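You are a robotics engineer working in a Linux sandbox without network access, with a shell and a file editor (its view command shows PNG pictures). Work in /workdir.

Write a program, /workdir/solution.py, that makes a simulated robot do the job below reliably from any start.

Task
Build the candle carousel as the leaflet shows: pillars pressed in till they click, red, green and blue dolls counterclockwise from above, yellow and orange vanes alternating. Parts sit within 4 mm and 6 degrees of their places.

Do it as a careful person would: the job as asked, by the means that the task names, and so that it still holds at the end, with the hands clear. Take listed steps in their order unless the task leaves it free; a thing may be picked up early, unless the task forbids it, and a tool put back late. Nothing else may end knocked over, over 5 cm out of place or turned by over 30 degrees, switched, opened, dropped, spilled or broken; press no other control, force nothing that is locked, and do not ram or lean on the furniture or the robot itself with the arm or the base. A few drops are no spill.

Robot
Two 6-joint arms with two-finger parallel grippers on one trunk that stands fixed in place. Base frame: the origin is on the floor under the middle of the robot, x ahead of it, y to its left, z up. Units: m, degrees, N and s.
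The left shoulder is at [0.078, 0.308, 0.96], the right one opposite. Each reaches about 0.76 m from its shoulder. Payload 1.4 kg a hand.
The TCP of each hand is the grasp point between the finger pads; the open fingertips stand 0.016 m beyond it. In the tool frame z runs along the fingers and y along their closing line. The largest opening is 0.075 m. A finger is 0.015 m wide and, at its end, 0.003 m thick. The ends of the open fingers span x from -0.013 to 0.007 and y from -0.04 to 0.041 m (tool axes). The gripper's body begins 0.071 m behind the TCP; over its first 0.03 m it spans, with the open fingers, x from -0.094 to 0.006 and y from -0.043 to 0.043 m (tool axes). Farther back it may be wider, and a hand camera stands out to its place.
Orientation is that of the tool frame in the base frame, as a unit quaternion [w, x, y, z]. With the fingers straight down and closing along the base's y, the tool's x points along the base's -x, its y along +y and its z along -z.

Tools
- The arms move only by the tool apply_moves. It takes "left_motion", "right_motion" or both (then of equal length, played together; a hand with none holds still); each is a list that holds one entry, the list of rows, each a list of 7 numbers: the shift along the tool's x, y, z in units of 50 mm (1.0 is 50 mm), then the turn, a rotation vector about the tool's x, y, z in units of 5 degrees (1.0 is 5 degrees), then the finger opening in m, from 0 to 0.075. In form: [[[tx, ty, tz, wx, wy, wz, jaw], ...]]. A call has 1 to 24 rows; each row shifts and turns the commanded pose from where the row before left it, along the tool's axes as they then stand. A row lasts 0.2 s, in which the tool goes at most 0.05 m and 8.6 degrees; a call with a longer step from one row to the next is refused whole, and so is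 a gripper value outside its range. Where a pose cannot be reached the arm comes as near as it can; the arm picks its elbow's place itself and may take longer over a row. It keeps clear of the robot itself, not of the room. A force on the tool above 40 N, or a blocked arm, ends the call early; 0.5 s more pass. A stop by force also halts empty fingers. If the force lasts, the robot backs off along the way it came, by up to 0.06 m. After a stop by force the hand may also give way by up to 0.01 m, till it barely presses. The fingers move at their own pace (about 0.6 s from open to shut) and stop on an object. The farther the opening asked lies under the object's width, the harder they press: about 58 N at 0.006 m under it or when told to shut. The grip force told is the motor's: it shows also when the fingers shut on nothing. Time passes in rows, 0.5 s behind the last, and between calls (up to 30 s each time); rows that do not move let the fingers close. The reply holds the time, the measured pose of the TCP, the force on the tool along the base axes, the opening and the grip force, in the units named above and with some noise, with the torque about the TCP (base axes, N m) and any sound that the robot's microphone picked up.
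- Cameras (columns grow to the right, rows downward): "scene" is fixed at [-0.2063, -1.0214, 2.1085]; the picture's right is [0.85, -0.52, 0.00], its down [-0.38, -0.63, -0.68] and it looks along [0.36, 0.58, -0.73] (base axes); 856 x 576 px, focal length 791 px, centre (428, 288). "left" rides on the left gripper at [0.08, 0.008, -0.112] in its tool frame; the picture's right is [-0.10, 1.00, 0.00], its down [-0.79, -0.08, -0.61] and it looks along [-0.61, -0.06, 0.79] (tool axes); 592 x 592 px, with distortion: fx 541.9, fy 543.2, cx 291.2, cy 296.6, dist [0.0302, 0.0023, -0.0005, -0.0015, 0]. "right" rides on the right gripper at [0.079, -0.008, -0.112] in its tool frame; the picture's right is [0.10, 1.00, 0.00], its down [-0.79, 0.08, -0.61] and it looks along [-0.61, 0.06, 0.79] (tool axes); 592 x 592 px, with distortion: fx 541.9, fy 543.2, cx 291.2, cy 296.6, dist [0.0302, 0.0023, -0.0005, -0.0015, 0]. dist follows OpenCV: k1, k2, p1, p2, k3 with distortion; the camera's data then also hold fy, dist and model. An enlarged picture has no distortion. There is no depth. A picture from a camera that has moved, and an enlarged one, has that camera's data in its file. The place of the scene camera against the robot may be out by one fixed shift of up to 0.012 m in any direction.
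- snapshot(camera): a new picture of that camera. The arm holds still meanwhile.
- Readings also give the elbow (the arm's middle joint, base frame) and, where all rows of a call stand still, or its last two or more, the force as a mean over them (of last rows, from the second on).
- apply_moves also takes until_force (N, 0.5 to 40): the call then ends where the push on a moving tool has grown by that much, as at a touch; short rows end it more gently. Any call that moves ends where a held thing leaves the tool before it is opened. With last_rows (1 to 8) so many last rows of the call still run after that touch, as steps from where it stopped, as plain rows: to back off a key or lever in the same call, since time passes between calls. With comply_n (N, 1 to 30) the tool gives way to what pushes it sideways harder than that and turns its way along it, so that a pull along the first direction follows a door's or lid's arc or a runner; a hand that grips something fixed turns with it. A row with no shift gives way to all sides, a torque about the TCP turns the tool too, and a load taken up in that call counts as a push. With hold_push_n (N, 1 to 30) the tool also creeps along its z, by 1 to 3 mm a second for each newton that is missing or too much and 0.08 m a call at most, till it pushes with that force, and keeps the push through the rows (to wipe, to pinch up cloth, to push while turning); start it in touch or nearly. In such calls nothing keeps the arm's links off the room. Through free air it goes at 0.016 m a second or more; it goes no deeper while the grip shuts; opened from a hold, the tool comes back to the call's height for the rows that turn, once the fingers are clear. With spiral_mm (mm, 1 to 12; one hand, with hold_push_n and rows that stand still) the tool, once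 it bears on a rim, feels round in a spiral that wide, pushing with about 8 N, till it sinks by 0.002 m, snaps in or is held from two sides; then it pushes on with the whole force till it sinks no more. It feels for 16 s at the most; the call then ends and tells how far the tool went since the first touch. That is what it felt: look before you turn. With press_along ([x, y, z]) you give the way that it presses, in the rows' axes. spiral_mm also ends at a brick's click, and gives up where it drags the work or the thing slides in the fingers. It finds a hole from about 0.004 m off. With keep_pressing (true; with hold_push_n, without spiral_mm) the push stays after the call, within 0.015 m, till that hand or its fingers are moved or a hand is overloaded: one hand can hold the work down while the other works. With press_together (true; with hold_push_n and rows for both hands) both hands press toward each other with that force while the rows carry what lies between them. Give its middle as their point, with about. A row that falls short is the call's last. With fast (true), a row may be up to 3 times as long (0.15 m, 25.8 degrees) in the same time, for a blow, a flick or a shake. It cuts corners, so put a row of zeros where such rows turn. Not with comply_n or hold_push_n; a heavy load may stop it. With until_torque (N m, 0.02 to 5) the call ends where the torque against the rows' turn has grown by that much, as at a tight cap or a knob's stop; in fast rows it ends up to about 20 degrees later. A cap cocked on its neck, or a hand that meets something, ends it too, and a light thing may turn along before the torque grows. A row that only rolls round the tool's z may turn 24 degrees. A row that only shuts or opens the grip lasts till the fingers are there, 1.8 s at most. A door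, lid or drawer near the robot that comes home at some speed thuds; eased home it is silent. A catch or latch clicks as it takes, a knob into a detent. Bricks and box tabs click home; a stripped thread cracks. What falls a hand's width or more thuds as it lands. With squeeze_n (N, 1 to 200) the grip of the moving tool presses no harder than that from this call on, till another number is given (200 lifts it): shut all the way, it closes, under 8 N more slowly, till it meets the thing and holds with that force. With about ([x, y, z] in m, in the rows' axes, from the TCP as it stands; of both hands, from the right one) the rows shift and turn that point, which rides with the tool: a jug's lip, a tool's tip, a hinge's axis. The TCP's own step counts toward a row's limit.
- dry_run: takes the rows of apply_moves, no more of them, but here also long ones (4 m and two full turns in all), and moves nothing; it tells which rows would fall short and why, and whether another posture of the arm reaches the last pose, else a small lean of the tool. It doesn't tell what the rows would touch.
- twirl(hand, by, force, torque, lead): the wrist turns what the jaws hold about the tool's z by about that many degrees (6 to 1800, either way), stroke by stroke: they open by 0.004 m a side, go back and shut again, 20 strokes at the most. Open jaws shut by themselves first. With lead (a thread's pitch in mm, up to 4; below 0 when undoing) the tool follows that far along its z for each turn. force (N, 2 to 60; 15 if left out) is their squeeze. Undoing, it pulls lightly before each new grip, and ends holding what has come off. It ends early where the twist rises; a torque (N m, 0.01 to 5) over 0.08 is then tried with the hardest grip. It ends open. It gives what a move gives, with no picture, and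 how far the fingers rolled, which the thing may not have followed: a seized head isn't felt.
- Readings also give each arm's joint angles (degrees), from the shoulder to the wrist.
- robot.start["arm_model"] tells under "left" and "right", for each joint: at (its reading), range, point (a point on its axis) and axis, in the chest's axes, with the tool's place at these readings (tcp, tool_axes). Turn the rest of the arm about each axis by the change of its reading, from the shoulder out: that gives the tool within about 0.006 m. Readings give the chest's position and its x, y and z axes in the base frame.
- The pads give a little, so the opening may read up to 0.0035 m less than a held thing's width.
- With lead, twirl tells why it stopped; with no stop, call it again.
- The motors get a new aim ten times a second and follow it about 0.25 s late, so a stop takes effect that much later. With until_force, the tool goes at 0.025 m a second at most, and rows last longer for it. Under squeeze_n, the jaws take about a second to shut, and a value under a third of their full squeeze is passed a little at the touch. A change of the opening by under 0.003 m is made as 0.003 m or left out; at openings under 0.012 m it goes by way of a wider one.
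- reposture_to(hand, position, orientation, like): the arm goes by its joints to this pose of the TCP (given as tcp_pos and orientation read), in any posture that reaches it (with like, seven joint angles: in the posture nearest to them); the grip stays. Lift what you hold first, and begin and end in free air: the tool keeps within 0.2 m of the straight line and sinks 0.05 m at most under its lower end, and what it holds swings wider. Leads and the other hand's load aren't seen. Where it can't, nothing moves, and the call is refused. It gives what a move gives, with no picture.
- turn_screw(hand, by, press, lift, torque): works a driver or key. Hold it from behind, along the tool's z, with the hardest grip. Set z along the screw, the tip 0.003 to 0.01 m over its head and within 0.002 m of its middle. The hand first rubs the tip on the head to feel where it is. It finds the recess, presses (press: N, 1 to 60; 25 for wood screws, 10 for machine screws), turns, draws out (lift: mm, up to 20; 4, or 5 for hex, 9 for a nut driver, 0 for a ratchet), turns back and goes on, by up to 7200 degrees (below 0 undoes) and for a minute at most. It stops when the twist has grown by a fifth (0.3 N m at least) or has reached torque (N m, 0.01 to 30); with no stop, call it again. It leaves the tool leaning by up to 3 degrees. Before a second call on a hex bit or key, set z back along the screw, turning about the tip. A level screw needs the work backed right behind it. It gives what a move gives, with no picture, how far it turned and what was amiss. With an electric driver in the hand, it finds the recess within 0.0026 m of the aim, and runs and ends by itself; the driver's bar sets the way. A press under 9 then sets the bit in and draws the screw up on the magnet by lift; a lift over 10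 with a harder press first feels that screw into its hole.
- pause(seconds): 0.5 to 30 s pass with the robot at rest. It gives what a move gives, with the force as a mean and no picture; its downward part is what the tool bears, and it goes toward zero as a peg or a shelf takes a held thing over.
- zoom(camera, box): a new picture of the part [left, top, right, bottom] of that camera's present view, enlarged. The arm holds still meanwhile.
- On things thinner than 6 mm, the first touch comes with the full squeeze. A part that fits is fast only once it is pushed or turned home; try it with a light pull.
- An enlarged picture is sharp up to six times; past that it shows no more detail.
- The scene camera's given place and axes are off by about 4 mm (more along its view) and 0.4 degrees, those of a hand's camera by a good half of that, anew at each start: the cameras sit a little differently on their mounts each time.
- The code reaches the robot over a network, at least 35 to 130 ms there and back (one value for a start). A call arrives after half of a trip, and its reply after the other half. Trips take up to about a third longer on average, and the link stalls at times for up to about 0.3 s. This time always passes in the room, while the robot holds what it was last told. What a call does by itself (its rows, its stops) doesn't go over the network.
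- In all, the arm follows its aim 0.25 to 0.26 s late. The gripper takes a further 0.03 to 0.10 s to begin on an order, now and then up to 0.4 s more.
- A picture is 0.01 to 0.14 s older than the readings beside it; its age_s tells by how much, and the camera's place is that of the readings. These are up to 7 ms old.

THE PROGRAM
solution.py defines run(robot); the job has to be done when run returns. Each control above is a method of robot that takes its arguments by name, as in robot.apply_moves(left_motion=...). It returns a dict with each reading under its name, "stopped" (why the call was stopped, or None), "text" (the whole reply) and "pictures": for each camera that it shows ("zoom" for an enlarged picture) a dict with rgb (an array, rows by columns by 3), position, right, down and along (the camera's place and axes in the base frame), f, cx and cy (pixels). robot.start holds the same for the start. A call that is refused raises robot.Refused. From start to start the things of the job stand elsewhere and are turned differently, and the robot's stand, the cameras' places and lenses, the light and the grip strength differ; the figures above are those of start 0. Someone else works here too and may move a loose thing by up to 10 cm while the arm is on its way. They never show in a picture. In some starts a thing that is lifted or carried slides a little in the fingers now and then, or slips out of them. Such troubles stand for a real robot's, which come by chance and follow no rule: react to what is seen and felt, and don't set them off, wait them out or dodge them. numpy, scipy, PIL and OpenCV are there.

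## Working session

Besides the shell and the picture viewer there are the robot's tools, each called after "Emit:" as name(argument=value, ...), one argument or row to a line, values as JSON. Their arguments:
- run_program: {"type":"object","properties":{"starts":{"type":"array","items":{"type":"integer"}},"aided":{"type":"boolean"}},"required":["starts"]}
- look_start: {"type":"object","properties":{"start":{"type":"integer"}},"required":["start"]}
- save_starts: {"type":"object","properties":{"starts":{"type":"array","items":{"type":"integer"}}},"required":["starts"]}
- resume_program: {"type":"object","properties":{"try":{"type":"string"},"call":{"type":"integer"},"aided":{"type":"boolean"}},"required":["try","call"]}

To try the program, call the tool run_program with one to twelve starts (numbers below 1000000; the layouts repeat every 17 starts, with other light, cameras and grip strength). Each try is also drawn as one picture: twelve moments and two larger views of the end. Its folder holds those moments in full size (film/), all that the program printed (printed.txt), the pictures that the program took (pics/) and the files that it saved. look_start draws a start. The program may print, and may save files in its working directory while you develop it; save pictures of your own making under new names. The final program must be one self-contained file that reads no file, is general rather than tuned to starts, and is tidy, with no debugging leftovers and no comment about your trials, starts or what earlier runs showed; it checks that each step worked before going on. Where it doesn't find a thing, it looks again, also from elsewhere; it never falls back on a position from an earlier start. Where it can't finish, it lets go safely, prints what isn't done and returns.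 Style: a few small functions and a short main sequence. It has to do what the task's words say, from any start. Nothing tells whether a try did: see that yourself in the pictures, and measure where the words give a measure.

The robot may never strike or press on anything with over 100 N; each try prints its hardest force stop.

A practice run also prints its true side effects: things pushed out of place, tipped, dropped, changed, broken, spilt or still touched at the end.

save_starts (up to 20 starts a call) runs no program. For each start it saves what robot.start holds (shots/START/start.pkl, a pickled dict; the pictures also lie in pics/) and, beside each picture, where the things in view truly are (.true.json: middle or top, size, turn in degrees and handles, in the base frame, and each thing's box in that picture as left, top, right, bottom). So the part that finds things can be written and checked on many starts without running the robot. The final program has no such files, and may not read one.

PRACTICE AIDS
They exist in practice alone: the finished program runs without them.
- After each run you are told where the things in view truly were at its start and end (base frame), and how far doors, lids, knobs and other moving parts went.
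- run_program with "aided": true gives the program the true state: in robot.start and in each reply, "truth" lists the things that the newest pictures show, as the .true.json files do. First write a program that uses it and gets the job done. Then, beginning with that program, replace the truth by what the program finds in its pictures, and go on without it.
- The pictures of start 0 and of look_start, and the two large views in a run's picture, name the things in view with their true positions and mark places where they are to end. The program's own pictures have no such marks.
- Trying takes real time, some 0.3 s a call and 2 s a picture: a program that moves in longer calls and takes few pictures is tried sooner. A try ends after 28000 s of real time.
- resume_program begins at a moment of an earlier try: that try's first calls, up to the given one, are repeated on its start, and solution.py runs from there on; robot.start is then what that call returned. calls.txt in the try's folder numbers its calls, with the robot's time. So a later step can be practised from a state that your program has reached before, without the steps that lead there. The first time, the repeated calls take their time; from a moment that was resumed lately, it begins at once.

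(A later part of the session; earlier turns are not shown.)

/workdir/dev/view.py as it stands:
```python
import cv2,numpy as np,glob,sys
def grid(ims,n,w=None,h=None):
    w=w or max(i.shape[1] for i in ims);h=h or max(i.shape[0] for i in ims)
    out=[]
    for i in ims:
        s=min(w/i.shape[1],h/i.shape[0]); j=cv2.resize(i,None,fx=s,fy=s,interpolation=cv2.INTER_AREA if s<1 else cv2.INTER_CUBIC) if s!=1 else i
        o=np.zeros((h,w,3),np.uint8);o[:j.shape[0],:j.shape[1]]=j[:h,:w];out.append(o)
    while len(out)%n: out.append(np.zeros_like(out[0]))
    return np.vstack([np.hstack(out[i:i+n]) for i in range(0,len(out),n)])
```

```bash
cd /workdir; cat src/g_hand.py src/h_main.py
```

```text
# ---------------------------------------------------------------- handling

def refit(view, thing):
    """Fits a thing that is not quite as expected, allowing it ever more to have shifted."""
    tries = []
    for wider in (0, 3, 8):
        before = view.world.save()
        thing.loosen(thing.drift * wider)
        tries.append(((view.fit(thing, 0.4) or 0) - 0.01 * wider, view.world.save()))
        view.world.restore(before)
    share, state = max(tries, key=lambda entry: entry[0])
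    if share > 0.42:
        view.world.restore(state)
    return share > 0.42 or (thing.parent is None and seek(view, thing, thing.place))


def look(arm, *wanted):
    """Takes a picture and fits what it shows. The wanted things may have shifted; each must be seen."""
    for thing in wanted:
        thing.loosen(thing.drift)
    view = arm.view()
    shares = track(view, wanted)
    for thing in wanted:
        if not (shares[thing] or 0) >= 0.55 and not refit(view, thing):
            raise Failed("the %s is not where it should be" % thing.name)
    return view


def park(arm):
    rest = lookout(arm, 0.27, np.sign(arm.chain.points[0, 1]) * 0.36)
    if np.linalg.norm(arm.place - rest[:3, 3]) > 0.05:
        travel(arm, rest)


def reach(arm, part, grip, hold):
    """Brings the open hand round a part."""
    park(arm.other)
    arm.jaw = grip.opening
    travel(arm, part.frame @ hold @ BACK @ spot(0, 0, -15))
    expected = part.place
    look(arm, part)
    if np.linalg.norm(part.place - expected) > 0.02:
        raise Failed("the %s has moved" % part.name)
    for stations in ((40, 26), (12,), (0,), (15, 0), (15, 0)):
        arm.glide(*(part.frame @ hold @ spot(0, 0, -back) for back in stations), step=0.003 + stations[-1] * 1e-4)
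        look(arm, part)
        goal = part.frame @ hold
        miss = inv(goal) @ arm.frame
        log('   miss', miss[:3, 3] / MM, rotvec(miss[:3, :3]) / DEG, 'z %.1f' % ((arm.place[2] - goal[2, 3]) / MM))
        if np.linalg.norm(miss[:3, 3]) < 3 * MM and abs(arm.place[2] - goal[2, 3]) < 1.8 * MM:
            return


def grab(arm, part, grip):
    """Shuts the fingers on a part."""
    arm.set_jaw(0, squeeze_n=grip.squeeze)
    arm.set_jaw(0)
    log('   gap %.1f' % (arm.gap / MM))
    if not -4 * MM < arm.gap - grip.width < 2.5 * MM:
        raise Failed("the fingers missed the " + part.name)


def pick(arm, part, hold):
    """Takes a part and lifts it clear; from then on it rides with the tool."""
    grip = grip_of(part)
    reach(arm, part, grip, hold)
    local, keyed = inv(arm.frame) @ part.frame, len(grip.holds) < 3
    grab(arm, part, grip)
    local[1, 3] = 0
    part.hang(arm, local, spread(1, 1, 1.5, 1.5 * keyed))
    arm.held, part.drift = part, spread(0.3, 0.3, 0.4, 0.4 * keyed)
    start = arm.frame
    arm.glide(shifted(start, UP * (grip.depth + 0.002)), step=0.003, force=0)
    arm.glide(shifted(start, UP * (grip.depth + 0.02)), force=0)
    arm.friction.forget(5)
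    look(arm, part)


def let_go(arm, grip):
    """Opens the hand and draws it back."""
    arm.held = None
    arm.set_jaw(grip.opening)
    arm.set_jaw(grip.opening)
    arm.glide(arm.frame @ spot(0, 0, -15), arm.frame @ BACK, step=0.006)


def steer(kit, thing, grip, place, yaw):
    """Slides or turns a thing, without lifting it, to this place and yaw. A grip with no squeeze only pushes."""
    for _ in range(6):
        shift = (place - thing.place) * [1, 1, 0] * (thing.parent is None)
        turn = wrap(yaw - yaw_of(thing.frame))
        log('  left to go', shift / MM, turn / DEG)
        if np.linalg.norm(shift) < 0.017 and abs(turn) < 12 * DEG:
            return
        arm, hold, way = choose_stroke(kit, thing, grip, shift, turn)
        reach(arm, thing, grip, hold)
        local = inv(thing.frame) @ arm.frame
        if grip.squeeze:
            grab(arm, thing, grip)
        arm.glide(*(frame @ local for frame in way), step=0.008, force=0)
        behind = arm.chain.inverse(way[-1] @ local, arm.true)[0] - arm.true
        arm.follow([arm.true + behind * share for share in (1, 1.4, 1.8)], 0)
        reached = arm.frame @ inv(local)
        thing.correct(np.r_[(inv(thing.frame) @ reached)[:2, 3] * (thing.parent is None), 0, 0, 0,
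                            yaw_of(inv(thing.frame) @ reached)])
        thing.loosen(spread(6 * (thing.parent is None), yaw=6))
        let_go(arm, grip)
        look(arm, thing)
    raise Failed("the %s does not go where it is wanted" % thing.name)


# ---------------------------------------------------------------- putting in

class Seat:
    """The place of a part on its owner. With no period (degrees) the part may face any way. It has to be lined up to
    within the slack (mm) where it meets the rim; the rim lies as high as the part goes deep, less the free way (mm)."""

    def __init__(self, owner, local, period=None, slack=0.5, free=0, clicks=False):
        self.owner, self.local, self.period = owner, local, period and period * DEG
        self.slack, self.free, self.clicks = slack * MM, free * MM, clicks

    @property
    def frame(self):
        return self.owner.frame @ self.local

    def facing(self, frame):
        """The seat, turned by whole periods (or freely) so that it faces most like this frame."""
        turn = yaw_of(inv(self.frame) @ frame)
        return self.frame @ pose(turn=UP * (turn - wrap(turn, self.period) if self.period else turn))

    def height(self, part):
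        return (inv(self.frame) @ part.frame)[2, 3]


def landing(arm, part, goal):
    """The turns of the shoulder and the two wrist bends that land the foot of a held part as at the goal frame, and
    by how much it lands aside if either bend is left out."""
    foot, turns = UP * part.shape.points[:, 2].min(), np.zeros(6)
    for _ in range(3):
        frame, jacobian = arm.chain.forward(arm.true + turns)
        point = carry(frame @ part.local, foot)
        lever = jacobian[:3] + np.cross(jacobian[3:].T, point - frame[:3, 3]).T
        turns[[1, 3, 4]] += np.linalg.solve(lever[:, [1, 3, 4]], carry(goal, foot) - point)
    return turns, np.linalg.norm(lever - np.outer(lever[:, 1], lever[2] / lever[2, 1]), axis=0) * np.abs(turns)


def dip(arm, turn, force=None):
    """Lowers or raises the tool by the shoulder alone: the other joints stay stuck, so the way is known exactly."""
    arm.follow([arm.true + SHOULDER * part for part in np.linspace(0, turn, 2 + int(abs(turn) / (0.35 * DEG)))[1:]], force)


def line_up(arm, part, seat, aside):
    """Brings a held part close over its seat, so that a dip of the shoulder lands it there. Gives that dip."""
    rim = grip_of(part).depth - seat.free
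    for _ in range(14):
        look(arm, seat.owner, part)
        goal = shifted(seat.facing(part.frame), UP * rim + aside)
        turns, misses = landing(arm, part, goal)
        posture = arm.chain.inverse(goal @ inv(part.local), arm.true)[0]
        crooked = np.linalg.norm(rotvec((inv(goal) @ arm.chain.forward(arm.true + turns)[0] @ part.local)[:3, :3]))
        over = part.place[2] - goal[2, 3] - seat.free
        log('   hover', (inv(goal) @ part.frame)[:3, 3] / MM, 'crooked %.1f' % (crooked / DEG), 'turns', np.round(turns / DEG, 2).tolist(), misses[3:5] / MM)
        if crooked > (1 if seat.free else 1.5) * DEG or over > 14 * MM:
            arm.nudge(posture - arm.true - SHOULDER * (seat.free + 7 * MM) / -arm.chain.forward(posture)[1][2, 1])
        elif over < 2 * MM:
            dip(arm, -0.7 * DEG)
        elif misses.max() > seat.slack:
            arm.nudge(turns * (misses > 0.7 * seat.slack))
        else:
            break
    return turns[1]


def wriggle(arm, goal, force):
    """Presses toward a tool pose while the wrist goes round in small circles."""
    centre = arm.chain.inverse(goal, arm.true)[0] - (arm.true - arm.q) + arm.friction.lead(SHOULDER) + arm.bear(force)
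    angles = np.arange(13) * np.pi / 3
    size = (1.6 + 0.9 * np.sin(angles / 4)) * DEG
    circle = np.outer(size * np.cos(angles), np.eye(6)[3]) + np.outer(size * np.sin(angles), np.eye(6)[4])
    arm.send([*(centre + circle), centre, centre])


def ease_in(arm, part, seat, aside):
    """Lowers a held part into its seat. Tells whether it got there."""
    dip(arm, line_up(arm, part, seat, aside) + 1.3 * DEG, 0)
    log('   dipped', (inv(seat.frame) @ part.frame)[:3, 3] / MM)
    look(arm, seat.owner, part)
    log('   seen', (inv(seat.frame) @ part.frame)[:3, 3] / MM)
    if seat.height(part) > grip_of(part).depth - seat.free - 2 * MM:
        return False
    for attempt in range(3):
        goal = seat.facing(part.frame) @ inv(part.local)
        if attempt:
            wriggle(arm, goal, 3)
        else:
            arm.glide(goal, step=0.003, force=3)
        log('   pushed', (inv(seat.frame) @ part.frame)[:3, 3] / MM)
        look(arm, seat.owner, part)
        log('   seen', (inv(seat.frame) @ part.frame)[:3, 3] / MM)
        if seat.height(part) < (6 if seat.clicks else 2) * MM:
            return True
    return False


def press_home(arm, part):
    arm.clicked = False
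    for force in (10, 18, 26, 33):
        arm.follow([arm.true], force)
        log('   pressed', force, arm.clicked, part.place / MM)
        if arm.clicked:
            return
    raise Failed("the %s did not click" % part.name)


def place(arm, part, seat):
    """Carries a held part to its seat, puts it in, lets go and checks how it sits."""
    grip, random = grip_of(part), np.random.default_rng(0)
    turns = np.array([pose(turn=UP * yaw) for yaw in np.arange(0, 2 * np.pi - 1e-6, seat.period or 6 * DEG)])
    holds = turns @ inv(part.local)
    choice = best_of(ease(arm, part, seat.frame, grip, holds))
    if choice is None:
        raise Failed("the seat of the %s is out of reach" % part.name)
    travel(arm, shifted(seat.frame @ holds[choice], UP * (grip.depth + 0.02)))
    part.loosen(3 * part.drift)
    for attempt in range(10):
        if ease_in(arm, part, seat, random.normal(size=3) * [1, 1, 0] * seat.slack * min(attempt / 3, 1.5)):
            break
        dip(arm, (grip.depth + 0.008 - seat.height(part)) / arm.chain.forward(arm.q)[1][2, 1])
    else:
        raise Failed("the %s did not go in" % part.name)
    if seat.clicks:
        press_home(arm, part)
    local = inv(seat.owner.frame) @ seat.facing(part.frame)
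    part.hang(seat.owner, local, part.drift * 2)
    let_go(arm, grip)
    look(arm, seat.owner, part)
    miss = inv(local) @ part.local
    log('   sits', miss[:3, 3] / MM, rotvec(miss[:3, :3]) / DEG)
    if np.linalg.norm(miss[:3, 3]) > 3 * MM or lean_of(miss) > 4.5 * DEG:
        raise Failed("the %s does not sit well" % part.name)


def install(kit, parts, seat):
    """Puts one of these like parts, if it is not yet built in, into the seat."""
    parts = [part for part in parts if not part.hangs_on(kit.base)]
    grasp = choose_grasp(kit, parts, seat)
    if grasp is None:
        raise Failed("no grasp for the " + parts[0].name)
    arm, part, hold = grasp
    pick(arm, part, hold)
    place(arm, part, seat)
    return arm


# ---------------------------------------------------------------- the leaflet's steps

def bearing(seat):
    """In which direction a seat lies from its owner's middle."""
    return np.arctan2(*(seat.frame[:3, 3] - seat.owner.place)[1::-1])


def turn_base(kit, yaw):
    """Sets the base near the front edge, where both hands reach into it."""
    points = obstacles(kit.left, kit.base.family() + kit.right.parts)
    places = np.array([[0.485, y, TABLE] for y in np.arange(0, 0.08, 0.005)])
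    room = np.array([np.linalg.norm((points - place)[:, :2], axis=1).min() for place in places])
    best = np.argmax(np.minimum(room, 0.14) - 0.2 * np.abs(places[:, 1] - 0.04))
    steer(kit, kit.base, GRIPS["base"], places[best], yaw * DEG)


def fit_turntable(kit):
    arm = install(kit, [kit.turntable], Seat(kit.base, spot(0, 0, BASE_TOP), slack=0.6))
    arm.view().spin(kit.turntable, 120)
    kit.turntable.drift = spread(0.2, 0.1, 0.3, 2)
    yaw = yaw_of(kit.turntable.frame) - 145 * DEG
    kit.turntable.correct(np.r_[np.zeros(5), wrap(yaw, 120 * DEG) - yaw])


def fit_doll(kit, number):
    seat = Seat(kit.turntable, spot(0, 0, 0, 120 * number) @ spot(DOLL_SPAN, 0, DISC_TOP - 5))
    beyond = wrap(bearing(seat) - 150 * DEG)
    if abs(beyond) > 70 * DEG:
        steer(kit, kit.turntable, GRIPS["turntable"], kit.base.place,
              yaw_of(kit.turntable.frame) - beyond + np.sign(beyond) * 45 * DEG)
    install(kit, [kit.dolls[number]], seat)


def fit_pillar(kit, side):
    install(kit, kit.pillars, Seat(kit.base, spot(side * PILLAR_SPAN, 0, BASE_TOP), slack=0.7, clicks=True))


def fit_light(kit, angle):
    install(kit, kit.lights, Seat(kit.base, spot(0, 0, 0, angle) @ spot(LIGHT_SPAN, 0, BASE_TOP - 5), slack=0.35))


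def fit_bridge(kit):
    install(kit, [kit.bridge], Seat(kit.base, spot(0, 0, BASE_TOP + 115.5), 180, 0.45, free=15.4))


def fit_hub(kit):
    install(kit, [kit.hub], Seat(kit.turntable, spot(0, 0, 143)))
```

```bash
cd /workdir/dev; cat sol_steps.py harness.py brief.py ov.py rp.py build.py
```

```text
import sys
sys.path.insert(0,'/workdir/dev')
import harness,core
from core import *
from harness import log,trace
for n in 'travel reach grab pick let_go steer line_up wriggle press_home place install'.split(): trace(n)
def steps(k):
    c=core
    return [lambda:c.survey(k),lambda:c.turn_base(k,-45),lambda:c.fit_turntable(k),
      lambda:c.fit_doll(k,0),lambda:c.fit_doll(k,1),lambda:c.fit_doll(k,2),
      lambda:c.fit_pillar(k,-1),lambda:c.fit_pillar(k,1),
      lambda:c.fit_light(k,225),lambda:c.fit_light(k,315),lambda:c.turn_base(k,133),lambda:c.fit_light(k,45),lambda:c.fit_light(k,135),
      lambda:c.fit_bridge(k),lambda:c.fit_hub(k)]
def run(robot):
    harness.run(robot,steps)
"""dev only: logging, checkpoints"""
import sys,os,pickle,glob,time,json,traceback,functools
os.environ['OPENBLAS_NUM_THREADS']='1'
import numpy as np,cv2
cv2.setNumThreads(1)
import core
from core import *
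np.set_printoptions(precision=1,suppress=True,linewidth=200)
S=type('S',(),dict(calls=0,t=0.,truth={},pics=0,f=None,kit=None,depth=0,rec=[],t0=time.time(),view=None))
def log(*a,side=None,data=None):
    if data is not None:
        with open('data.pkl','ab') as f: pickle.dump((S.calls,a[0].strip(),side,data),f)
    if str(a[0]).strip()=='C': return
    if S.f is None: S.f=open('log.txt','a',buffering=1)
    print('%4d %6.1f '%(S.calls,S.t)+' '*S.depth+' '.join(str(x) for x in a),file=S.f)
core.log=log
class Proxy:
    def __init__(s,r): s.r,s.start,s.Refused=r,r.start,r.Refused
    def __getattr__(s,n):
        def call(**k):
            flush()
            r=getattr(s.r,n)(**k);S.calls+=1;S.t=r.get('time',S.t);S.last=r
            if r.get('pictures'): S.pics+=1
            if r.get('truth'): S.truth=r['truth']
            if r.get('stopped'): log('STOPPED',r['stopped'])
            snd=[l for l in r.get('text','').split('\n') if 'sound' in l.lower() or 'heard' in l.lower()]
            if snd: log('SOUND',snd)
            with open('rec.pkl','ab') as f: pickle.dump((S.calls,n,k,{a:b for a,b in r.items() if a!='pictures'}),f)
            return r
        return call
def things():
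    t=S.truth
    return t['things'] if isinstance(t,dict) and 'things' in t else t
def overlay(v,s=1.5):
    im=cv2.resize((v.rgb[...,::-1]*255).astype(np.uint8),None,fx=s,fy=s,interpolation=cv2.INTER_CUBIC)
    for t in v.world.things:
        if t.found and t.name not in('palm','camera'):
            X,n,c,w=v.outline(t)
            for a,b in zip(((v.project(X)+.5)*s-.5)[::2],w[::2]): cv2.circle(im,(int(a[0]*8),int(a[1]*8)),6,(255,255,0) if b==1 else (255,0,255),-1,cv2.LINE_AA,3)
    return im
def flush():
    if S.view is not None:
        v,n=S.view;S.view=None
        if v.fits: log('  fits',' '.join(v.fits))
        if S.draw:
            os.makedirs('ov',exist_ok=True);im=overlay(v);cv2.putText(im,str(n),(8,30),0,1,(255,255,255),2);cv2.imwrite('ov/%04d.jpg'%n,im,[1,88])
S.draw=True
_view=Arm.view
def view(s):
    v=_view(s);v.fits=[];S.view=(v,S.calls)
    os.makedirs('st',exist_ok=True);dump(S.kit,'st/%04d.pkl'%S.calls,small=True)
    return v
Arm.view=view
_fit=View.fit
def fit(s,t,least=.5,*a,**k):
    p=t.place.copy();r=_fit(s,t,least,*a,**k)
    if hasattr(s,'fits') and least>.3 : s.fits.append('%s:%s'%(t.name.replace(' ','')[:6],'-' if r is None else '%.2f'%r))
    return r
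View.fit=fit
class P(pickle.Pickler):
    def persistent_id(s,o):
        if isinstance(o,Proxy): return 'robot'
        if isinstance(o,Shape): return 'shape'+str([t.shape for t in s.kit.world.things].index(o))
class U(pickle.Unpickler):
    def persistent_load(s,i): return s.robot if i=='robot' else s.fresh.world.things[int(i[5:])].shape
def dump(kit,f,small=False):
    with open(f,'wb') as h: p=P(h);p.kit=kit;p.dump(kit)
def undump(f,robot=None,fresh=None):
    class R: start=pickle.load(open(glob.glob(os.path.dirname(f)+'/start.pkl')[0] if os.path.exists(os.path.dirname(f)+'/start.pkl') else os.path.dirname(f)+'/../start.pkl','rb'))
    u=U(open(f,'rb'));u.robot=robot;u.fresh=fresh or Kit(R);return u.load()
def key(r): return json.dumps([round(r['time'],1)]+[np.round(r[h+'_tcp_pos'],4).tolist() for h in('left','right')])
def checkpoint(kit,k):
    flush();S.proxy.pause(seconds=.5)
    f=os.path.abspath('ck_%02d.pkl'%k);dump(kit,f)
    with open('/workdir/dev/ck.txt','a') as h: h.write(json.dumps([key(S.last),f,k,S.calls])+'\n')
    log('CHECKPOINT',k,'real %.0f cpu %.0f pics %d'%(time.time()-S.t0,time.process_time(),S.pics))
def trace(name,post=None):
    fn=getattr(core,name)
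    @functools.wraps(fn)
    def w(*a,**k):
        log(name,*[x.name if isinstance(x,Thing) else x.side for x in a if isinstance(x,(Thing,Arm))]);S.depth+=1
        try: r=fn(*a,**k)
        except Failed as e: log('FAILED',e);raise
        finally: S.depth-=1
        if post: log(' ->',post(r,*a,**k))
        return r
    setattr(core,name,w)
def run(robot,steps,stop=99):
    S.proxy=robot=Proxy(robot);first=0
    if robot.start['time']>0:
        r=robot.start;v=lambda k:np.hstack(json.loads(k))
        c=sorted(((np.abs(v(a[0])-v(key(r)))*np.r_[.002,np.ones(6)]).max(),-i,a) for i,a in enumerate(map(json.loads,open('/workdir/dev/ck.txt'))))[0]
        assert c[0]<.003,c
        _,f,first,S.calls=c[2];kit=undump(f,robot);S.t=r['time']
        os.system('cp %s/start.pkl .'%os.path.dirname(f));log('RESUMED',f)
    else:
        pickle.dump(robot.start,open('start.pkl','wb'));kit=Kit(robot)
    S.kit=kit
    try:
        for k,step in list(enumerate(steps(kit)))[first:stop]:
            step();checkpoint(kit,k+1)
        print('ok t=%.0f'%S.t)
    except Failed as e: print('FAILED step',k,e);log('GAVE UP',e)
    except Exception: log(traceback.format_exc());print(traceback.format_exc()[-300:])
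    flush();dump(kit,'end.pkl')
"""brief.py run [from call] : one line per step"""
import sys,glob,re
for d in sorted(glob.glob('/workdir/runs/'+sys.argv[1]+'*')):
    print('==',d.split('/')[-1]);o=[];h=0;t0=None
    for l in open(d+'/log.txt'):
        m=re.match(r'\s*(\d+)\s+([\d.]+)\s+(.*)',l)
        if not m: print(l.rstrip()[:160]);continue
        n,t,x=int(m[1]),float(m[2]),re.sub(r'\s+',' ',m[3]).replace('[ ','[').replace(' ]',']')
        if len(sys.argv)>2 and n<int(sys.argv[2]): continue
        w=x.split(' ')[0]
        if t0 is None: t0=t
        if w=='hover': h+=1
        elif w=='dipped': o.append('h%d'%h);h=0
        elif w=='seen': o.append(x[5:])
        elif w=='pick': o.append(x[5]+' '+x.split(' ',2)[2])
        elif w in('wriggle','steer'): o.append(w.upper()[:3])
        elif w=='left': o.append('togo '+re.sub(r'(\.\d)\d+',r'\1',x[11:]))
        elif w=='pressed': o.append('p'+x[8:10]+x[11])
        elif w in('sits','SOUND','STOPPED','GAVE','RESUMED','gap','TROUBLE','Traceback','NOTE'): o.append(x[:110])
        elif w=='CHECKPOINT': print(' ck%s@%d %.0fs:'%(x.split()[1],n,t-t0),' '.join(o));o=[];t0=t
    if o: print(' end@%d:'%n,' '.join(o))
# ov.py run [calls...] -> /tmp/v/a.png
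from view import *
d=glob.glob('../runs/'+sys.argv[1])[0];F=sorted(glob.glob(d+'/ov/*.jpg'))
if len(sys.argv)>2:
    w=set()
    for a in sys.argv[2].split(','):
        a=a.split('-');w|=set(range(int(a[0]),int(a[-1])+1))
    F=[f for f in F if int(f[-8:-4]) in w]
n=int(sys.argv[3]) if len(sys.argv)>3 else 4
s=int(sys.argv[4]) if len(sys.argv)>4 else 1600//n
cv2.imwrite('/tmp/v/a.png',grid([cv2.imread(f) for f in F],n,s,s))
from harness import *
import harness
from view import grid
harness.log=core.log=lambda *a,**k:None
def D(run): return glob.glob('/workdir/runs/'+run)[0]
@functools.cache
def recs(run):
    o=[]
    with open(D(run)+'/rec.pkl','rb') as f:
        while True:
            try: o.append(pickle.load(f))
            except EOFError: return o
def pic(run,n):
    N=[r[0] for r in recs(run) if r[1] in('snapshot','zoom')];f=sorted(glob.glob(D(run)+'/pics/*.png'),key=lambda f:int(f.split('/')[-1].split('_')[0]))[N.index(n)-len(N)][:-4];p=json.load(open(f+'.json'));p['rgb']=cv2.imread(f+'.png')[...,::-1];return p,f.split('_')[-1]
def start(run): return pickle.load(open(D(run)+'/start.pkl','rb'))
def state(run,n):
    k=undump(D(run)+'/st/%04d.pkl'%n);p,h=pic(run,n);return k,View(p,getattr(k,h).camera)
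def replay(run):
    class R: start=globals()['start'](run)
    kit=Kit(R);yield kit
    for n,name,k,r in recs(run):
        if name=='apply_moves': (kit.left if 'left_motion' in k else kit.right).read(r)
        elif name=='snapshot':
            a=getattr(kit,k['camera']);p,_=pic(run,n);a.moved_to(a.chain.inverse(a.camera_pose(p)@inv(a.mount),a.q)[0]);v=View(p,a.camera);v.fits=[];v.n=n;v.arm=a;yield v
def alltruth(run):
    T={}
    for n,name,k,r in recs(run):
        for t in r.get('truth',[]): T[(t['name'],tuple(t['centre']))]=t
    return list(T.values())
def errs(kit,T):
    o=[]
    for t in kit.world.things:
        if t.found and t.name not in('finger','palm','camera','holder','rack'):
            nm=t.name.replace(' doll',' c');C=[x for x in T if nm in x['name']]
            p=t.place if nm!='vane' else carry(t.frame,np.array([.0395,0,0]))
            if C:
                x=min(C,key=lambda x:np.linalg.norm((x['centre']-p)[:2]));e=(p-x['centre'])[:2]*1e3
                o.append('%s %.0f,%.0f'%(t.name[:4],*e)+('/%.0f'%wrap(yaw_of(t.frame)/DEG-x['yaw'],{'hub':60}.get(nm,180)) if nm in('base','hub','bridge') else ''))
    return ' '.join(o)
import glob
open('/workdir/dev/core.py','w').write(''.join(open(f).read() for f in sorted(glob.glob('/workdir/src/[a-z]_*.py'))).rstrip()+'\n')
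```

```bash
cd /workdir/dev; python3 brief.py 018; tail -30 ../runs/018_start0/log.txt | cut -c1-170; python3 ov.py 018_start0 185-199 3 560
```

```text
== 018_start0
 ck1@15 25s: 
 ck2@34 33s: STE togo [-73.8 -5.7 0.] 44.9 gap 8.3 togo [-8. 1. -0.] 1.9
 ck3@76 61s: l turntable gap 9.2 h8 [-1.3 -0.4 7.4] [-1.2 -0.4 1.4] sits [0.1 -0.4 0.8] [0.5 0.2 0.]
 ck4@112 58s: l red doll gap 24.1 h6 [-0.4 0.3 -0.1] [-1.9 0.5 -0.4] sits [0.1 1. 0.7] [-2. 0.8 0.]
 ck5@165 87s: STE togo [0. -0. -0.] -103.9 gap 9.2 togo [0. -0. -0.] -0.1 l green doll gap 24.1 h6 [-0.6 0.4 0.4] [-1.3 0. -0.5] sits [1. -0.1 -0.9] [0.4 1.4 0.]
 end@198: STE togo [0. -0. -0.] -115.4 gap 9.2 togo [0. -0. -0.] -0.3 l blue doll gap 23.8 GAVE UP the blue doll is not where it should be
== 018_start1
 ck1@15 25s: 
 ck2@32 30s: STE togo [-64.9 -8.3 -0.] 45.3 gap 8.3 togo [1.2 4.5 0.] 0.1
 ck3@115 109s: l turntable gap 9.2 h14 [1.6 0.6 14.1] h13 [-0.6 -0.4 9.6] [-0.3 -0.3 0.8] sits [0.3 -0.2 0.6] [0.5 0. 0.]
 ck4@157 65s: l red doll gap 23.8 h5 [-0.5 0.1 3.] h3 [-0.6 -0.1 3.] [-1.6 0. -0.7] sits [1.1 0.1 0.6] [0.3 2.4 -0.]
 ck5@209 89s: STE togo [0. -0. -0.] -118.7 gap 9.2 togo [-0. 0. -0.] -0.1 l green doll gap 24.1 h5 [-0.5 0.1 -0.] [-1.6 0.1 -0.4] sits [0.7 -0.6 0.8] [2. 1.1 -0.]
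 ck6@263 92s: STE togo [0. -0. -0.] -117.0 gap 9.2 togo [-0. 0. -0.] 0.0 l blue doll gap 23.8 h5 [-0.4 0.2 -0.1] [-1.6 0.2 -0.5] sits [1. 0.6 -0.5] [-0.2 0.6 -0.]
 end@320: l pillar gap 17.2 h3 [0.8 -0.5 15.2] h1 [0.9 -0.5 15.2] h3 [0.9 0.3 15.1] h5 [1. -0.7 15.] h2 [-1.1 0. 9.3] [-1. -0. 3.3] p10F p18F SOUND ['heard: snap'] p26F p33F GAVE UP the pillar did not click
== 018_start13
 ck1@15 27s: 
 end@25: STE togo [-33.4 -7.2 0.] 45.3 gap 0.0 GAVE UP the fingers missed the base
== 018_start5
 ck1@15 24s: 
 ck2@32 30s: STE togo [-77.4 -8. 0.] 45.2 gap 7.9 togo [-5.2 0.4 0.] 1.0
 ck3@84 72s: l turntable gap 9.2 h13 [-0.4 -0.1 6.] [-0.4 -0.2 0.7] sits [0. -0.4 0.7] [0.5 -0. 0.]
 ck4@119 57s: r red doll gap 23.8 h5 [-0.2 -0.5 0.4] [-1.6 -0.3 -0.6] sits [1. 0.9 0.6] [-1.9 1.9 0.]
 ck5@173 93s: STE togo [0. 0. -0.] -126.1 gap 9.2 togo [-0. 0. -0.] 0.2 l green doll gap 23.7 h5 [-0.6 0.1 -0.1] [-1.1 0.4 -0.4] sits [0.8 -0.3 -0.7] [0.4 0.9 -0.]
 ck6@225 86s: STE togo [0. -0. -0.] -115.8 gap 9.5 togo [-0. -0. -0.] 0.0 l blue doll gap 23.2 h6 [-0.5 0.3 0.8] [-1.7 0.3 -0.5] sits [2.3 -1.3 1.2] [0.5 3.5 -0.]
 end@260: l pillar gap 17.1 h7 [-0.8 -0.1 5.7] [-0.7 -0.1 2.6] p10F p18F SOUND ['heard: snap'] p26F p33F GAVE UP the pillar did not click
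 182  298.0    plan (np.int64(0), np.int64(0), np.int64(2), np.int64(10)) 10.683449393207331
 182  298.0  pick left blue doll
 182  298.0   reach left blue doll
 182  298.0    travel left
 182  298.0       fits base:0.88 reddol:0.67 rack:0.58 tealig:0.77 tealig:0.76 vane:0.54 vane:0.63 vane:0.62 vane:0.68 vane:0.79 turnta:0.86
 184  308.7           J [  0  28 -44  36 -88 -92] [ 0  1  1 -1  0  0] None
 185  308.7      fits bridge:0.81 hub:0.82 bluedo:0.71
 186  311.7          J [  8  -6 -74  39  22  -1] [-1  1 -1 -1 -1 -1] None
 187  311.7       miss [ -3.   -4.1 -27.3] [ 0.2 -0.4 -0. ] z 20.5
 187  311.7      fits bridge:0.76 hub:0.77 bluedo:0.64
 188  314.0          J [  -2   -8   32 -100    2  -27] [-1  1 -1 -1 -1 -1] None
 189  314.0       miss [ -1.4  -0.6 -12.1] [ 0.3 -0.6 -0.2] z 9.1
 189  314.0      fits bridge:0.74 hub:0.71 bluedo:0.60
 190  316.6          J [  6   9 -13 -10  -1  22] [-1  1 -1  0 -1  0] None
 191  316.6       miss [-0.5 -1.2  0.3] [ 0.1 -0.2 -0.3] z 0.2
 191  316.6   grab left blue doll
 191  316.6      fits bridge:0.71 hub:0.70 bluedo:0.56
 193  318.9       gap 23.8
 194  320.7         J [  9  -1  -1 112   0   0] [ 0 -1  0  1  0  0] 0
 195  322.9         J [  0   3 -46  95  -8   0] [ 0 -1 -1  1  0  0] 0
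 196  322.9  place left blue doll
 196  322.9   travel left
 196  322.9      fits bridge:0.80 hub:0.81 bluedo:0.52 bluedo:0.52 bluedo:0.55 bluedo:0.55
 197  328.8          J [ -3 -10  17  28 -11   8] [-1  1 -1 -1 -1 -1] None
 197  328.8   line_up left blue doll
 198  328.8    FAILED the blue doll is not where it should be
 198  328.8   FAILED the blue doll is not where it should be
 198  328.8  FAILED the blue doll is not where it should be
 198  328.8 GAVE UP the blue doll is not where it should be
 198  328.8   fits base:0.86 greend:0.58 tealig:0.76 tealig:0.64 turnta:0.69 bluedo:0.35 bluedo:0.35 bluedo:0.36 bluedo:0.37
```

View /tmp/v/a.png

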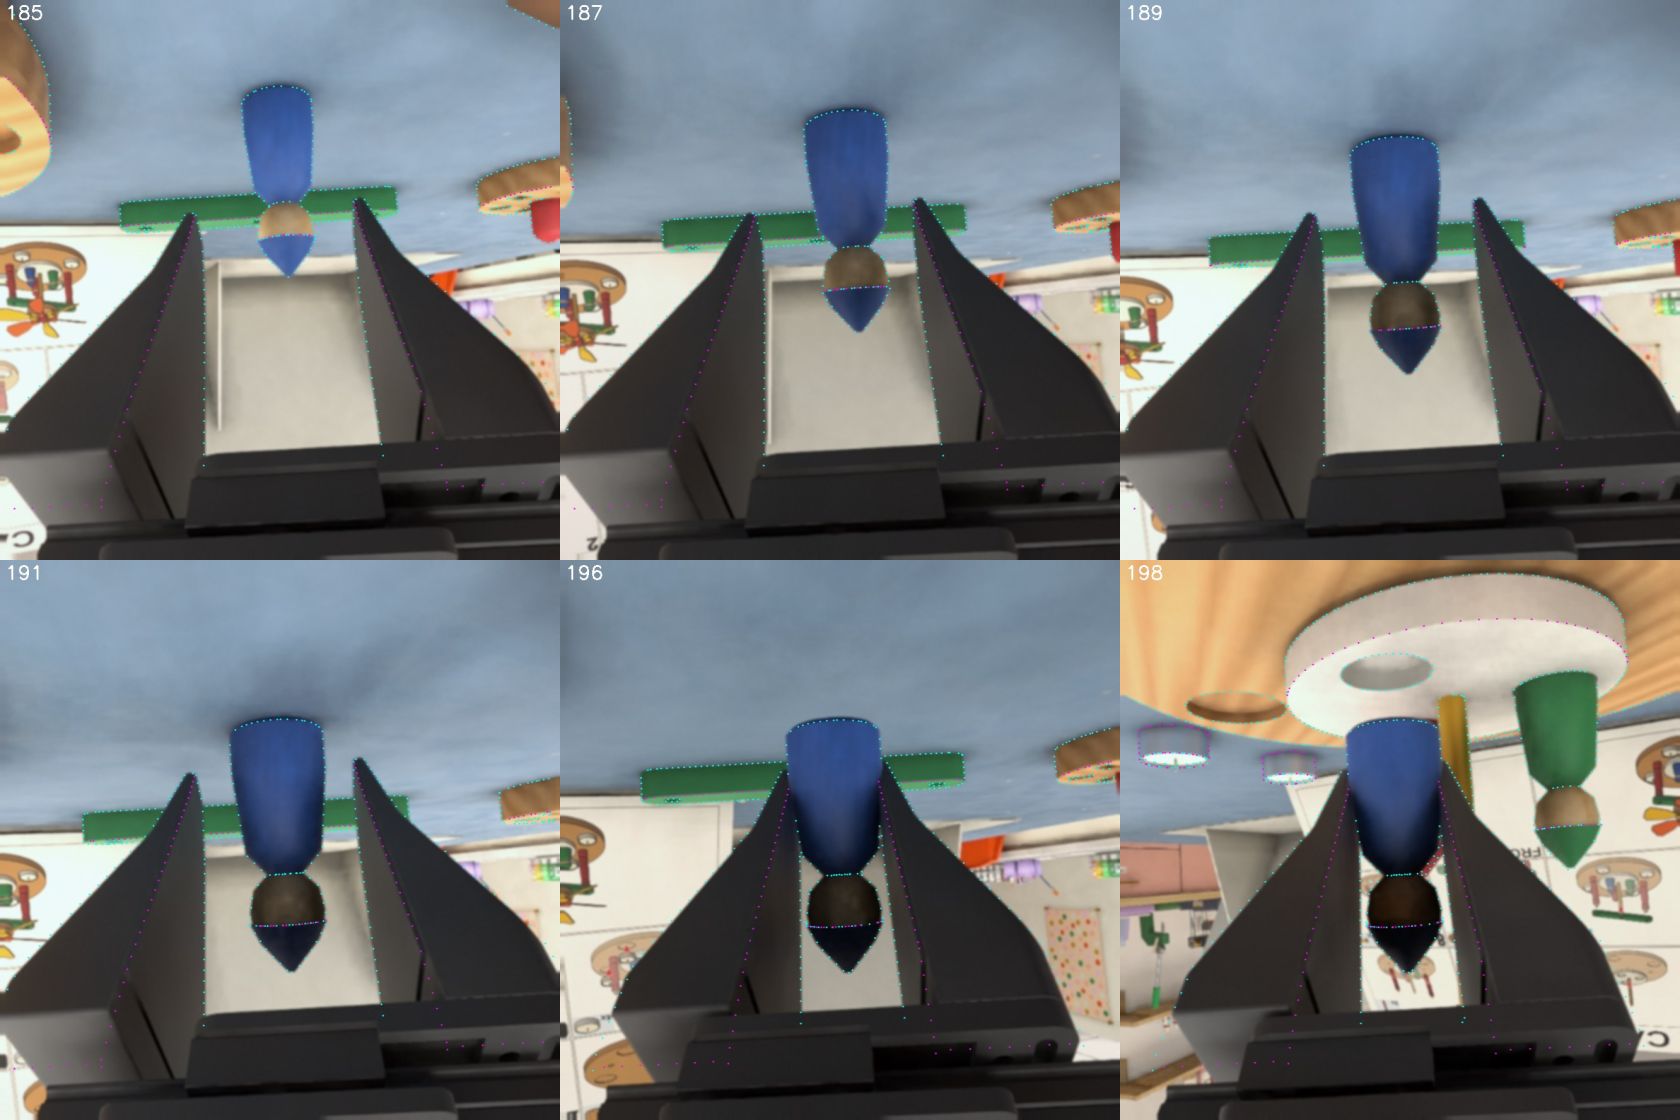

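```bash
cd /workdir/runs; grep CHECKPOINT 018_start1/log.txt 018_start5/log.txt; nproc; grep -n "hover\|dipped\|seen\|pushed" 018_start1/log.txt | sed -n 1,40p | cut -c1-170
```

```text
018_start1/log.txt:  15   27.1 CHECKPOINT 1 real 43 cpu 6 pics 6
018_start1/log.txt:  32   56.7 CHECKPOINT 2 real 94 cpu 8 pics 11
018_start1/log.txt: 115  165.6 CHECKPOINT 3 real 313 cpu 22 pics 48
018_start1/log.txt: 157  230.2 CHECKPOINT 4 real 434 cpu 31 pics 65
018_start1/log.txt: 209  319.5 CHECKPOINT 5 real 598 cpu 43 pics 84
018_start1/log.txt: 263  412.0 CHECKPOINT 6 real 759 cpu 54 pics 104
018_start5/log.txt:  15   26.4 CHECKPOINT 1 real 42 cpu 8 pics 6
018_start5/log.txt:  32   56.0 CHECKPOINT 2 real 92 cpu 10 pics 11
018_start5/log.txt:  84  128.5 CHECKPOINT 3 real 237 cpu 19 pics 33
018_start5/log.txt: 119  185.9 CHECKPOINT 4 real 337 cpu 27 pics 46
018_start5/log.txt: 173  278.7 CHECKPOINT 5 real 507 cpu 39 pics 65
018_start5/log.txt: 225  364.4 CHECKPOINT 6 real 663 cpu 50 pics 84
2
80:  50   89.2       hover [ 3.6 -2.5 17. ] crooked 1.6 turns [0.0, 2.19, 0.0, -1.59, 0.59, 0.0] [10.1  3.1]
83:  52   92.0       hover [0.4 2.5 0.3] crooked 0.2 turns [0.0, -0.01, 0.0, 0.39, 0.17, 0.0] [2.4 0.9]
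86:  54   94.3       hover [0.6 2.6 0.3] crooked 0.3 turns [0.0, 0.0, 0.0, 0.4, 0.2, 0.0] [2.5 1. ]
89:  56   96.5       hover [0.6 2.7 0.5] crooked 0.3 turns [0.0, 0.03, 0.0, 0.4, 0.21, 0.0] [2.5 1.1]
92:  58   98.6       hover [0.7 2.8 0.9] crooked 0.4 turns [0.0, 0.06, 0.0, 0.4, 0.23, 0.0] [2.5 1.2]
95:  60  100.8       hover [0.8 3.  1.1] crooked 0.4 turns [0.0, 0.09, 0.0, 0.4, 0.26, 0.0] [2.5 1.3]
98:  62  103.0       hover [0.9 3.  1.3] crooked 0.5 turns [0.0, 0.11, 0.0, 0.4, 0.27, 0.0] [2.5 1.4]
101:  64  105.2       hover [0.9 3.2 1.6] crooked 0.5 turns [0.0, 0.16, 0.0, 0.4, 0.28, 0.0] [2.5 1.5]
104:  66  107.4       hover [1.  3.2 1.8] crooked 0.6 turns [0.0, 0.17, 0.0, 0.4, 0.3, 0.0] [2.5 1.5]
107:  68  109.5       hover [1.1 3.3 2. ] crooked 0.5 turns [0.0, 0.2, 0.0, 0.39, 0.3, 0.0] [2.4 1.6]
110:  70  112.1       hover [0.4 3.  2. ] crooked 0.6 turns [0.0, 0.21, 0.0, 0.38, 0.16, 0.0] [2.4 0.8]
113:  72  114.7       hover [0.2 2.7 2. ] crooked 0.6 turns [0.0, 0.21, 0.0, 0.33, 0.11, 0.0] [2.1 0.6]
116:  74  117.2       hover [-0.6  2.5  1.9] crooked 0.7 turns [0.0, 0.19, 0.0, 0.33, -0.06, 0.0] [2.1 0.3]
119:  76  119.4       hover [-0.7  2.4  1.9] crooked 0.6 turns [0.0, 0.2, 0.0, 0.31, -0.07, 0.0] [1.9 0.3]
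123:  78  123.8      dipped [ 1.2 -0.1 13.2]
124:  79  123.8      seen [ 1.6  0.6 14.1]
128:  81  126.0       hover [-0.6  1.8  0.4] crooked 0.5 turns [0.0, 0.01, 0.0, 0.31, -0.07, 0.0] [1.9 0.4]
131:  83  128.1       hover [-0.5  2.1  0.7] crooked 0.5 turns [0.0, 0.06, 0.0, 0.32, -0.05, 0.0] [2.  0.2]
134:  85  130.3       hover [-0.4  2.3  1. ] crooked 0.5 turns [0.0, 0.08, 0.0, 0.34, -0.03, 0.0] [2.1 0.1]
137:  87  132.4       hover [-0.4  2.4  1.3] crooked 0.5 turns [0.0, 0.12, 0.0, 0.33, -0.02, 0.0] [2.1 0.1]
140:  89  134.6       hover [-0.3  2.5  1.5] crooked 0.5 turns [0.0, 0.15, 0.0, 0.33, -0.01, 0.0] [2.1 0. ]
143:  91  136.8       hover [-0.3  2.7  1.7] crooked 0.7 turns [0.0, 0.17, 0.0, 0.36, 0.02, 0.0] [2.2 0.1]
146:  93  138.9       hover [-0.2  2.8  2. ] crooked 0.6 turns [0.0, 0.21, 0.0, 0.35, 0.04, 0.0] [2.2 0.2]
149:  95  141.5       hover [ 0.7 -1.7  1.5] crooked 0.7 turns [0.0, 0.22, 0.0, -0.38, 0.05, 0.0] [2.4 0.3]
152:  97  143.7       hover [ 0.7 -1.6  1.6] crooked 0.6 turns [0.0, 0.23, 0.0, -0.37, 0.07, 0.0] [2.3 0.3]
155:  99  145.8       hover [ 0.7 -1.2  2. ] crooked 0.5 turns [0.0, 0.27, 0.0, -0.33, 0.08, 0.0] [2.1 0.4]
158: 101  148.4       hover [0.6 0.9 2.5] crooked 0.6 turns [0.0, 0.3, 0.0, -0.01, 0.12, 0.0] [0.1 0.6]
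161: 103  150.9       hover [1.6 1.  2.6] crooked 0.8 turns [0.0, 0.31, 0.0, -0.02, 0.32, 0.0] [0.1 1.7]
164: 105  153.4       hover [0.5 0.9 2.4] crooked 0.7 turns [0.0, 0.29, 0.0, -0.01, 0.09, 0.0] [0.1 0.5]
167: 106  156.0      dipped [-0.7 -1.4  9.9]
168: 107  156.0      seen [-0.6 -0.4  9.6]
171: 108  158.8      pushed [-1.   1.2  0.9]
172: 109  158.8      seen [-0.3 -0.3  0.8]
204: 132  196.8       hover [-3.9 -3.2 19.1] crooked 2.2 turns [0.0, 3.28, 0.0, -2.7, 1.59, 0.0] [8.8 5.3]
207: 134  199.4       hover [3.8 0.3 4.7] crooked 1.2 turns [0.0, 0.4, 0.0, 0.35, -1.03, 0.0] [1.1 3.4]
210: 136  202.0       hover [ 1.5 -2.1  3.7] crooked 1.0 turns [0.0, 0.38, 0.0, 0.33, 0.02, 0.0] [1.1 0.1]
213: 138  204.5       hover [ 1.8 -2.3  3.9] crooked 1.0 turns [0.0, 0.38, 0.0, 0.41, -0.0, 0.0] [1.3 0. ]
216: 140  207.1       hover [ 0.7 -0.9  3. ] crooked 0.9 turns [0.0, 0.39, 0.0, -0.03, -0.01, 0.0] [0.1 0. ]
219: 141  209.7      dipped [ 0.5 -0.9  0.9]
220: 142  209.7      seen [-0.5  0.1  3. ]
```

```bash
cd /workdir/dev; grep -n "hover\|dipped\|seen\|pushed\|pressed" ../runs/018_start1/log.txt | tail -36 | cut -c1-170; python3 ov.py 018_start1 279-284,309-320 3 560
```

```text
404: 252  396.6       hover [2.6 0.2 6.3] crooked 1.1 turns [0.0, 0.76, 0.0, 0.05, -0.25, 0.0] [0.2 0.8]
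407: 254  399.2       hover [ 2.4 -0.9  5.9] crooked 1.1 turns [0.0, 0.76, 0.0, 0.01, 0.1, 0.0] [0.  0.3]
410: 255  401.9      dipped [ 0.5 -1.  -1.8]
411: 256  401.9      seen [-0.4  0.2 -0.1]
414: 257  405.1      pushed [-0.3  1.4  0.2]
415: 258  405.1      seen [-1.6  0.2 -0.5]
447: 278  437.8       hover [-2.2 -4.  19.4] crooked 0.8 turns [0.0, 2.67, 0.0, -2.11, -0.49, 0.0] [13.3  2.3]
450: 280  440.7       hover [0.6 1.2 7. ] crooked 0.2 turns [0.0, 0.99, 0.0, -0.32, 0.1, 0.0] [2.  0.5]
453: 282  443.4       hover [0.7 2.8 7.1] crooked 0.1 turns [0.0, 0.99, 0.0, -0.05, 0.14, 0.0] [0.3 0.7]
456: 283  446.4      dipped [ 1.   0.2 14.5]
457: 284  446.4      seen [ 0.8 -0.5 15.2]
461: 286  448.7       hover [0.6 0.6 2.3] crooked 0.1 turns [0.0, 0.32, 0.0, -0.07, 0.12, 0.0] [0.4 0.6]
464: 287  451.3      dipped [ 0.2 -0.3 13.8]
465: 288  451.3      seen [ 0.9 -0.5 15.2]
469: 290  453.6       hover [1.4 0.5 2.3] crooked 0.4 turns [0.0, 0.33, 0.0, -0.1, 0.29, 0.0] [0.6 1.4]
472: 292  456.2       hover [1.7 0.9 2.6] crooked 0.4 turns [0.0, 0.37, 0.0, -0.06, 0.36, 0.0] [0.4 1.7]
475: 294  458.9       hover [0.7 0.9 2.7] crooked 0.4 turns [0.0, 0.38, 0.0, -0.07, 0.13, 0.0] [0.4 0.6]
478: 295  461.6      dipped [ 0.9 -0.4 14.2]
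479: 296  461.6      seen [ 0.9  0.3 15.1]
483: 298  463.8       hover [-0.8  1.8  2.3] crooked 0.6 turns [0.0, 0.32, 0.0, 0.1, -0.19, 0.0] [0.6 0.9]
486: 300  466.5       hover [1.5 3.4 2.4] crooked 0.6 turns [0.0, 0.36, 0.0, 0.35, 0.32, 0.0] [2.2 1.5]
489: 302  469.1       hover [0.1 0.2 2.6] crooked 0.7 turns [0.0, 0.37, 0.0, -0.19, 0.03, 0.0] [1.2 0.2]
492: 304  471.8       hover [0.2 3.1 2.6] crooked 0.6 turns [0.0, 0.38, 0.0, 0.29, 0.03, 0.0] [1.8 0.2]
495: 306  474.5       hover [0.1 1.6 2.7] crooked 0.7 turns [0.0, 0.38, 0.0, 0.04, 0.03, 0.0] [0.3 0.1]
498: 307  477.2      dipped [ 1.  -0.8 14.2]
499: 308  477.2      seen [ 1.  -0.7 15. ]
503: 310  479.4       hover [-0.3  3.3  3.3] crooked 0.9 turns [0.0, 0.48, 0.0, 0.26, -0.06, 0.0] [1.6 0.3]
506: 312  482.2       hover [-0.3  2.2  3.6] crooked 1.0 turns [0.0, 0.51, 0.0, 0.06, -0.07, 0.0] [0.3 0.3]
509: 313  485.1      dipped [-0.7 -0.8  8.8]
510: 314  485.1      seen [-1.1  0.   9.3]
513: 315  487.9      pushed [-0.5  0.   3.9]
514: 316  487.9      seen [-1.  -0.   3.3]
518: 317  490.2       pressed 10 False [434.5 101.4 762.1]
520: 318  491.9       pressed 18 False [434.2 102.  761.1]
523: 319  493.9       pressed 26 False [433.3 102.5 759.3]
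525: 320  495.9       pressed 33 False [429.3 104.8 753.9]
```

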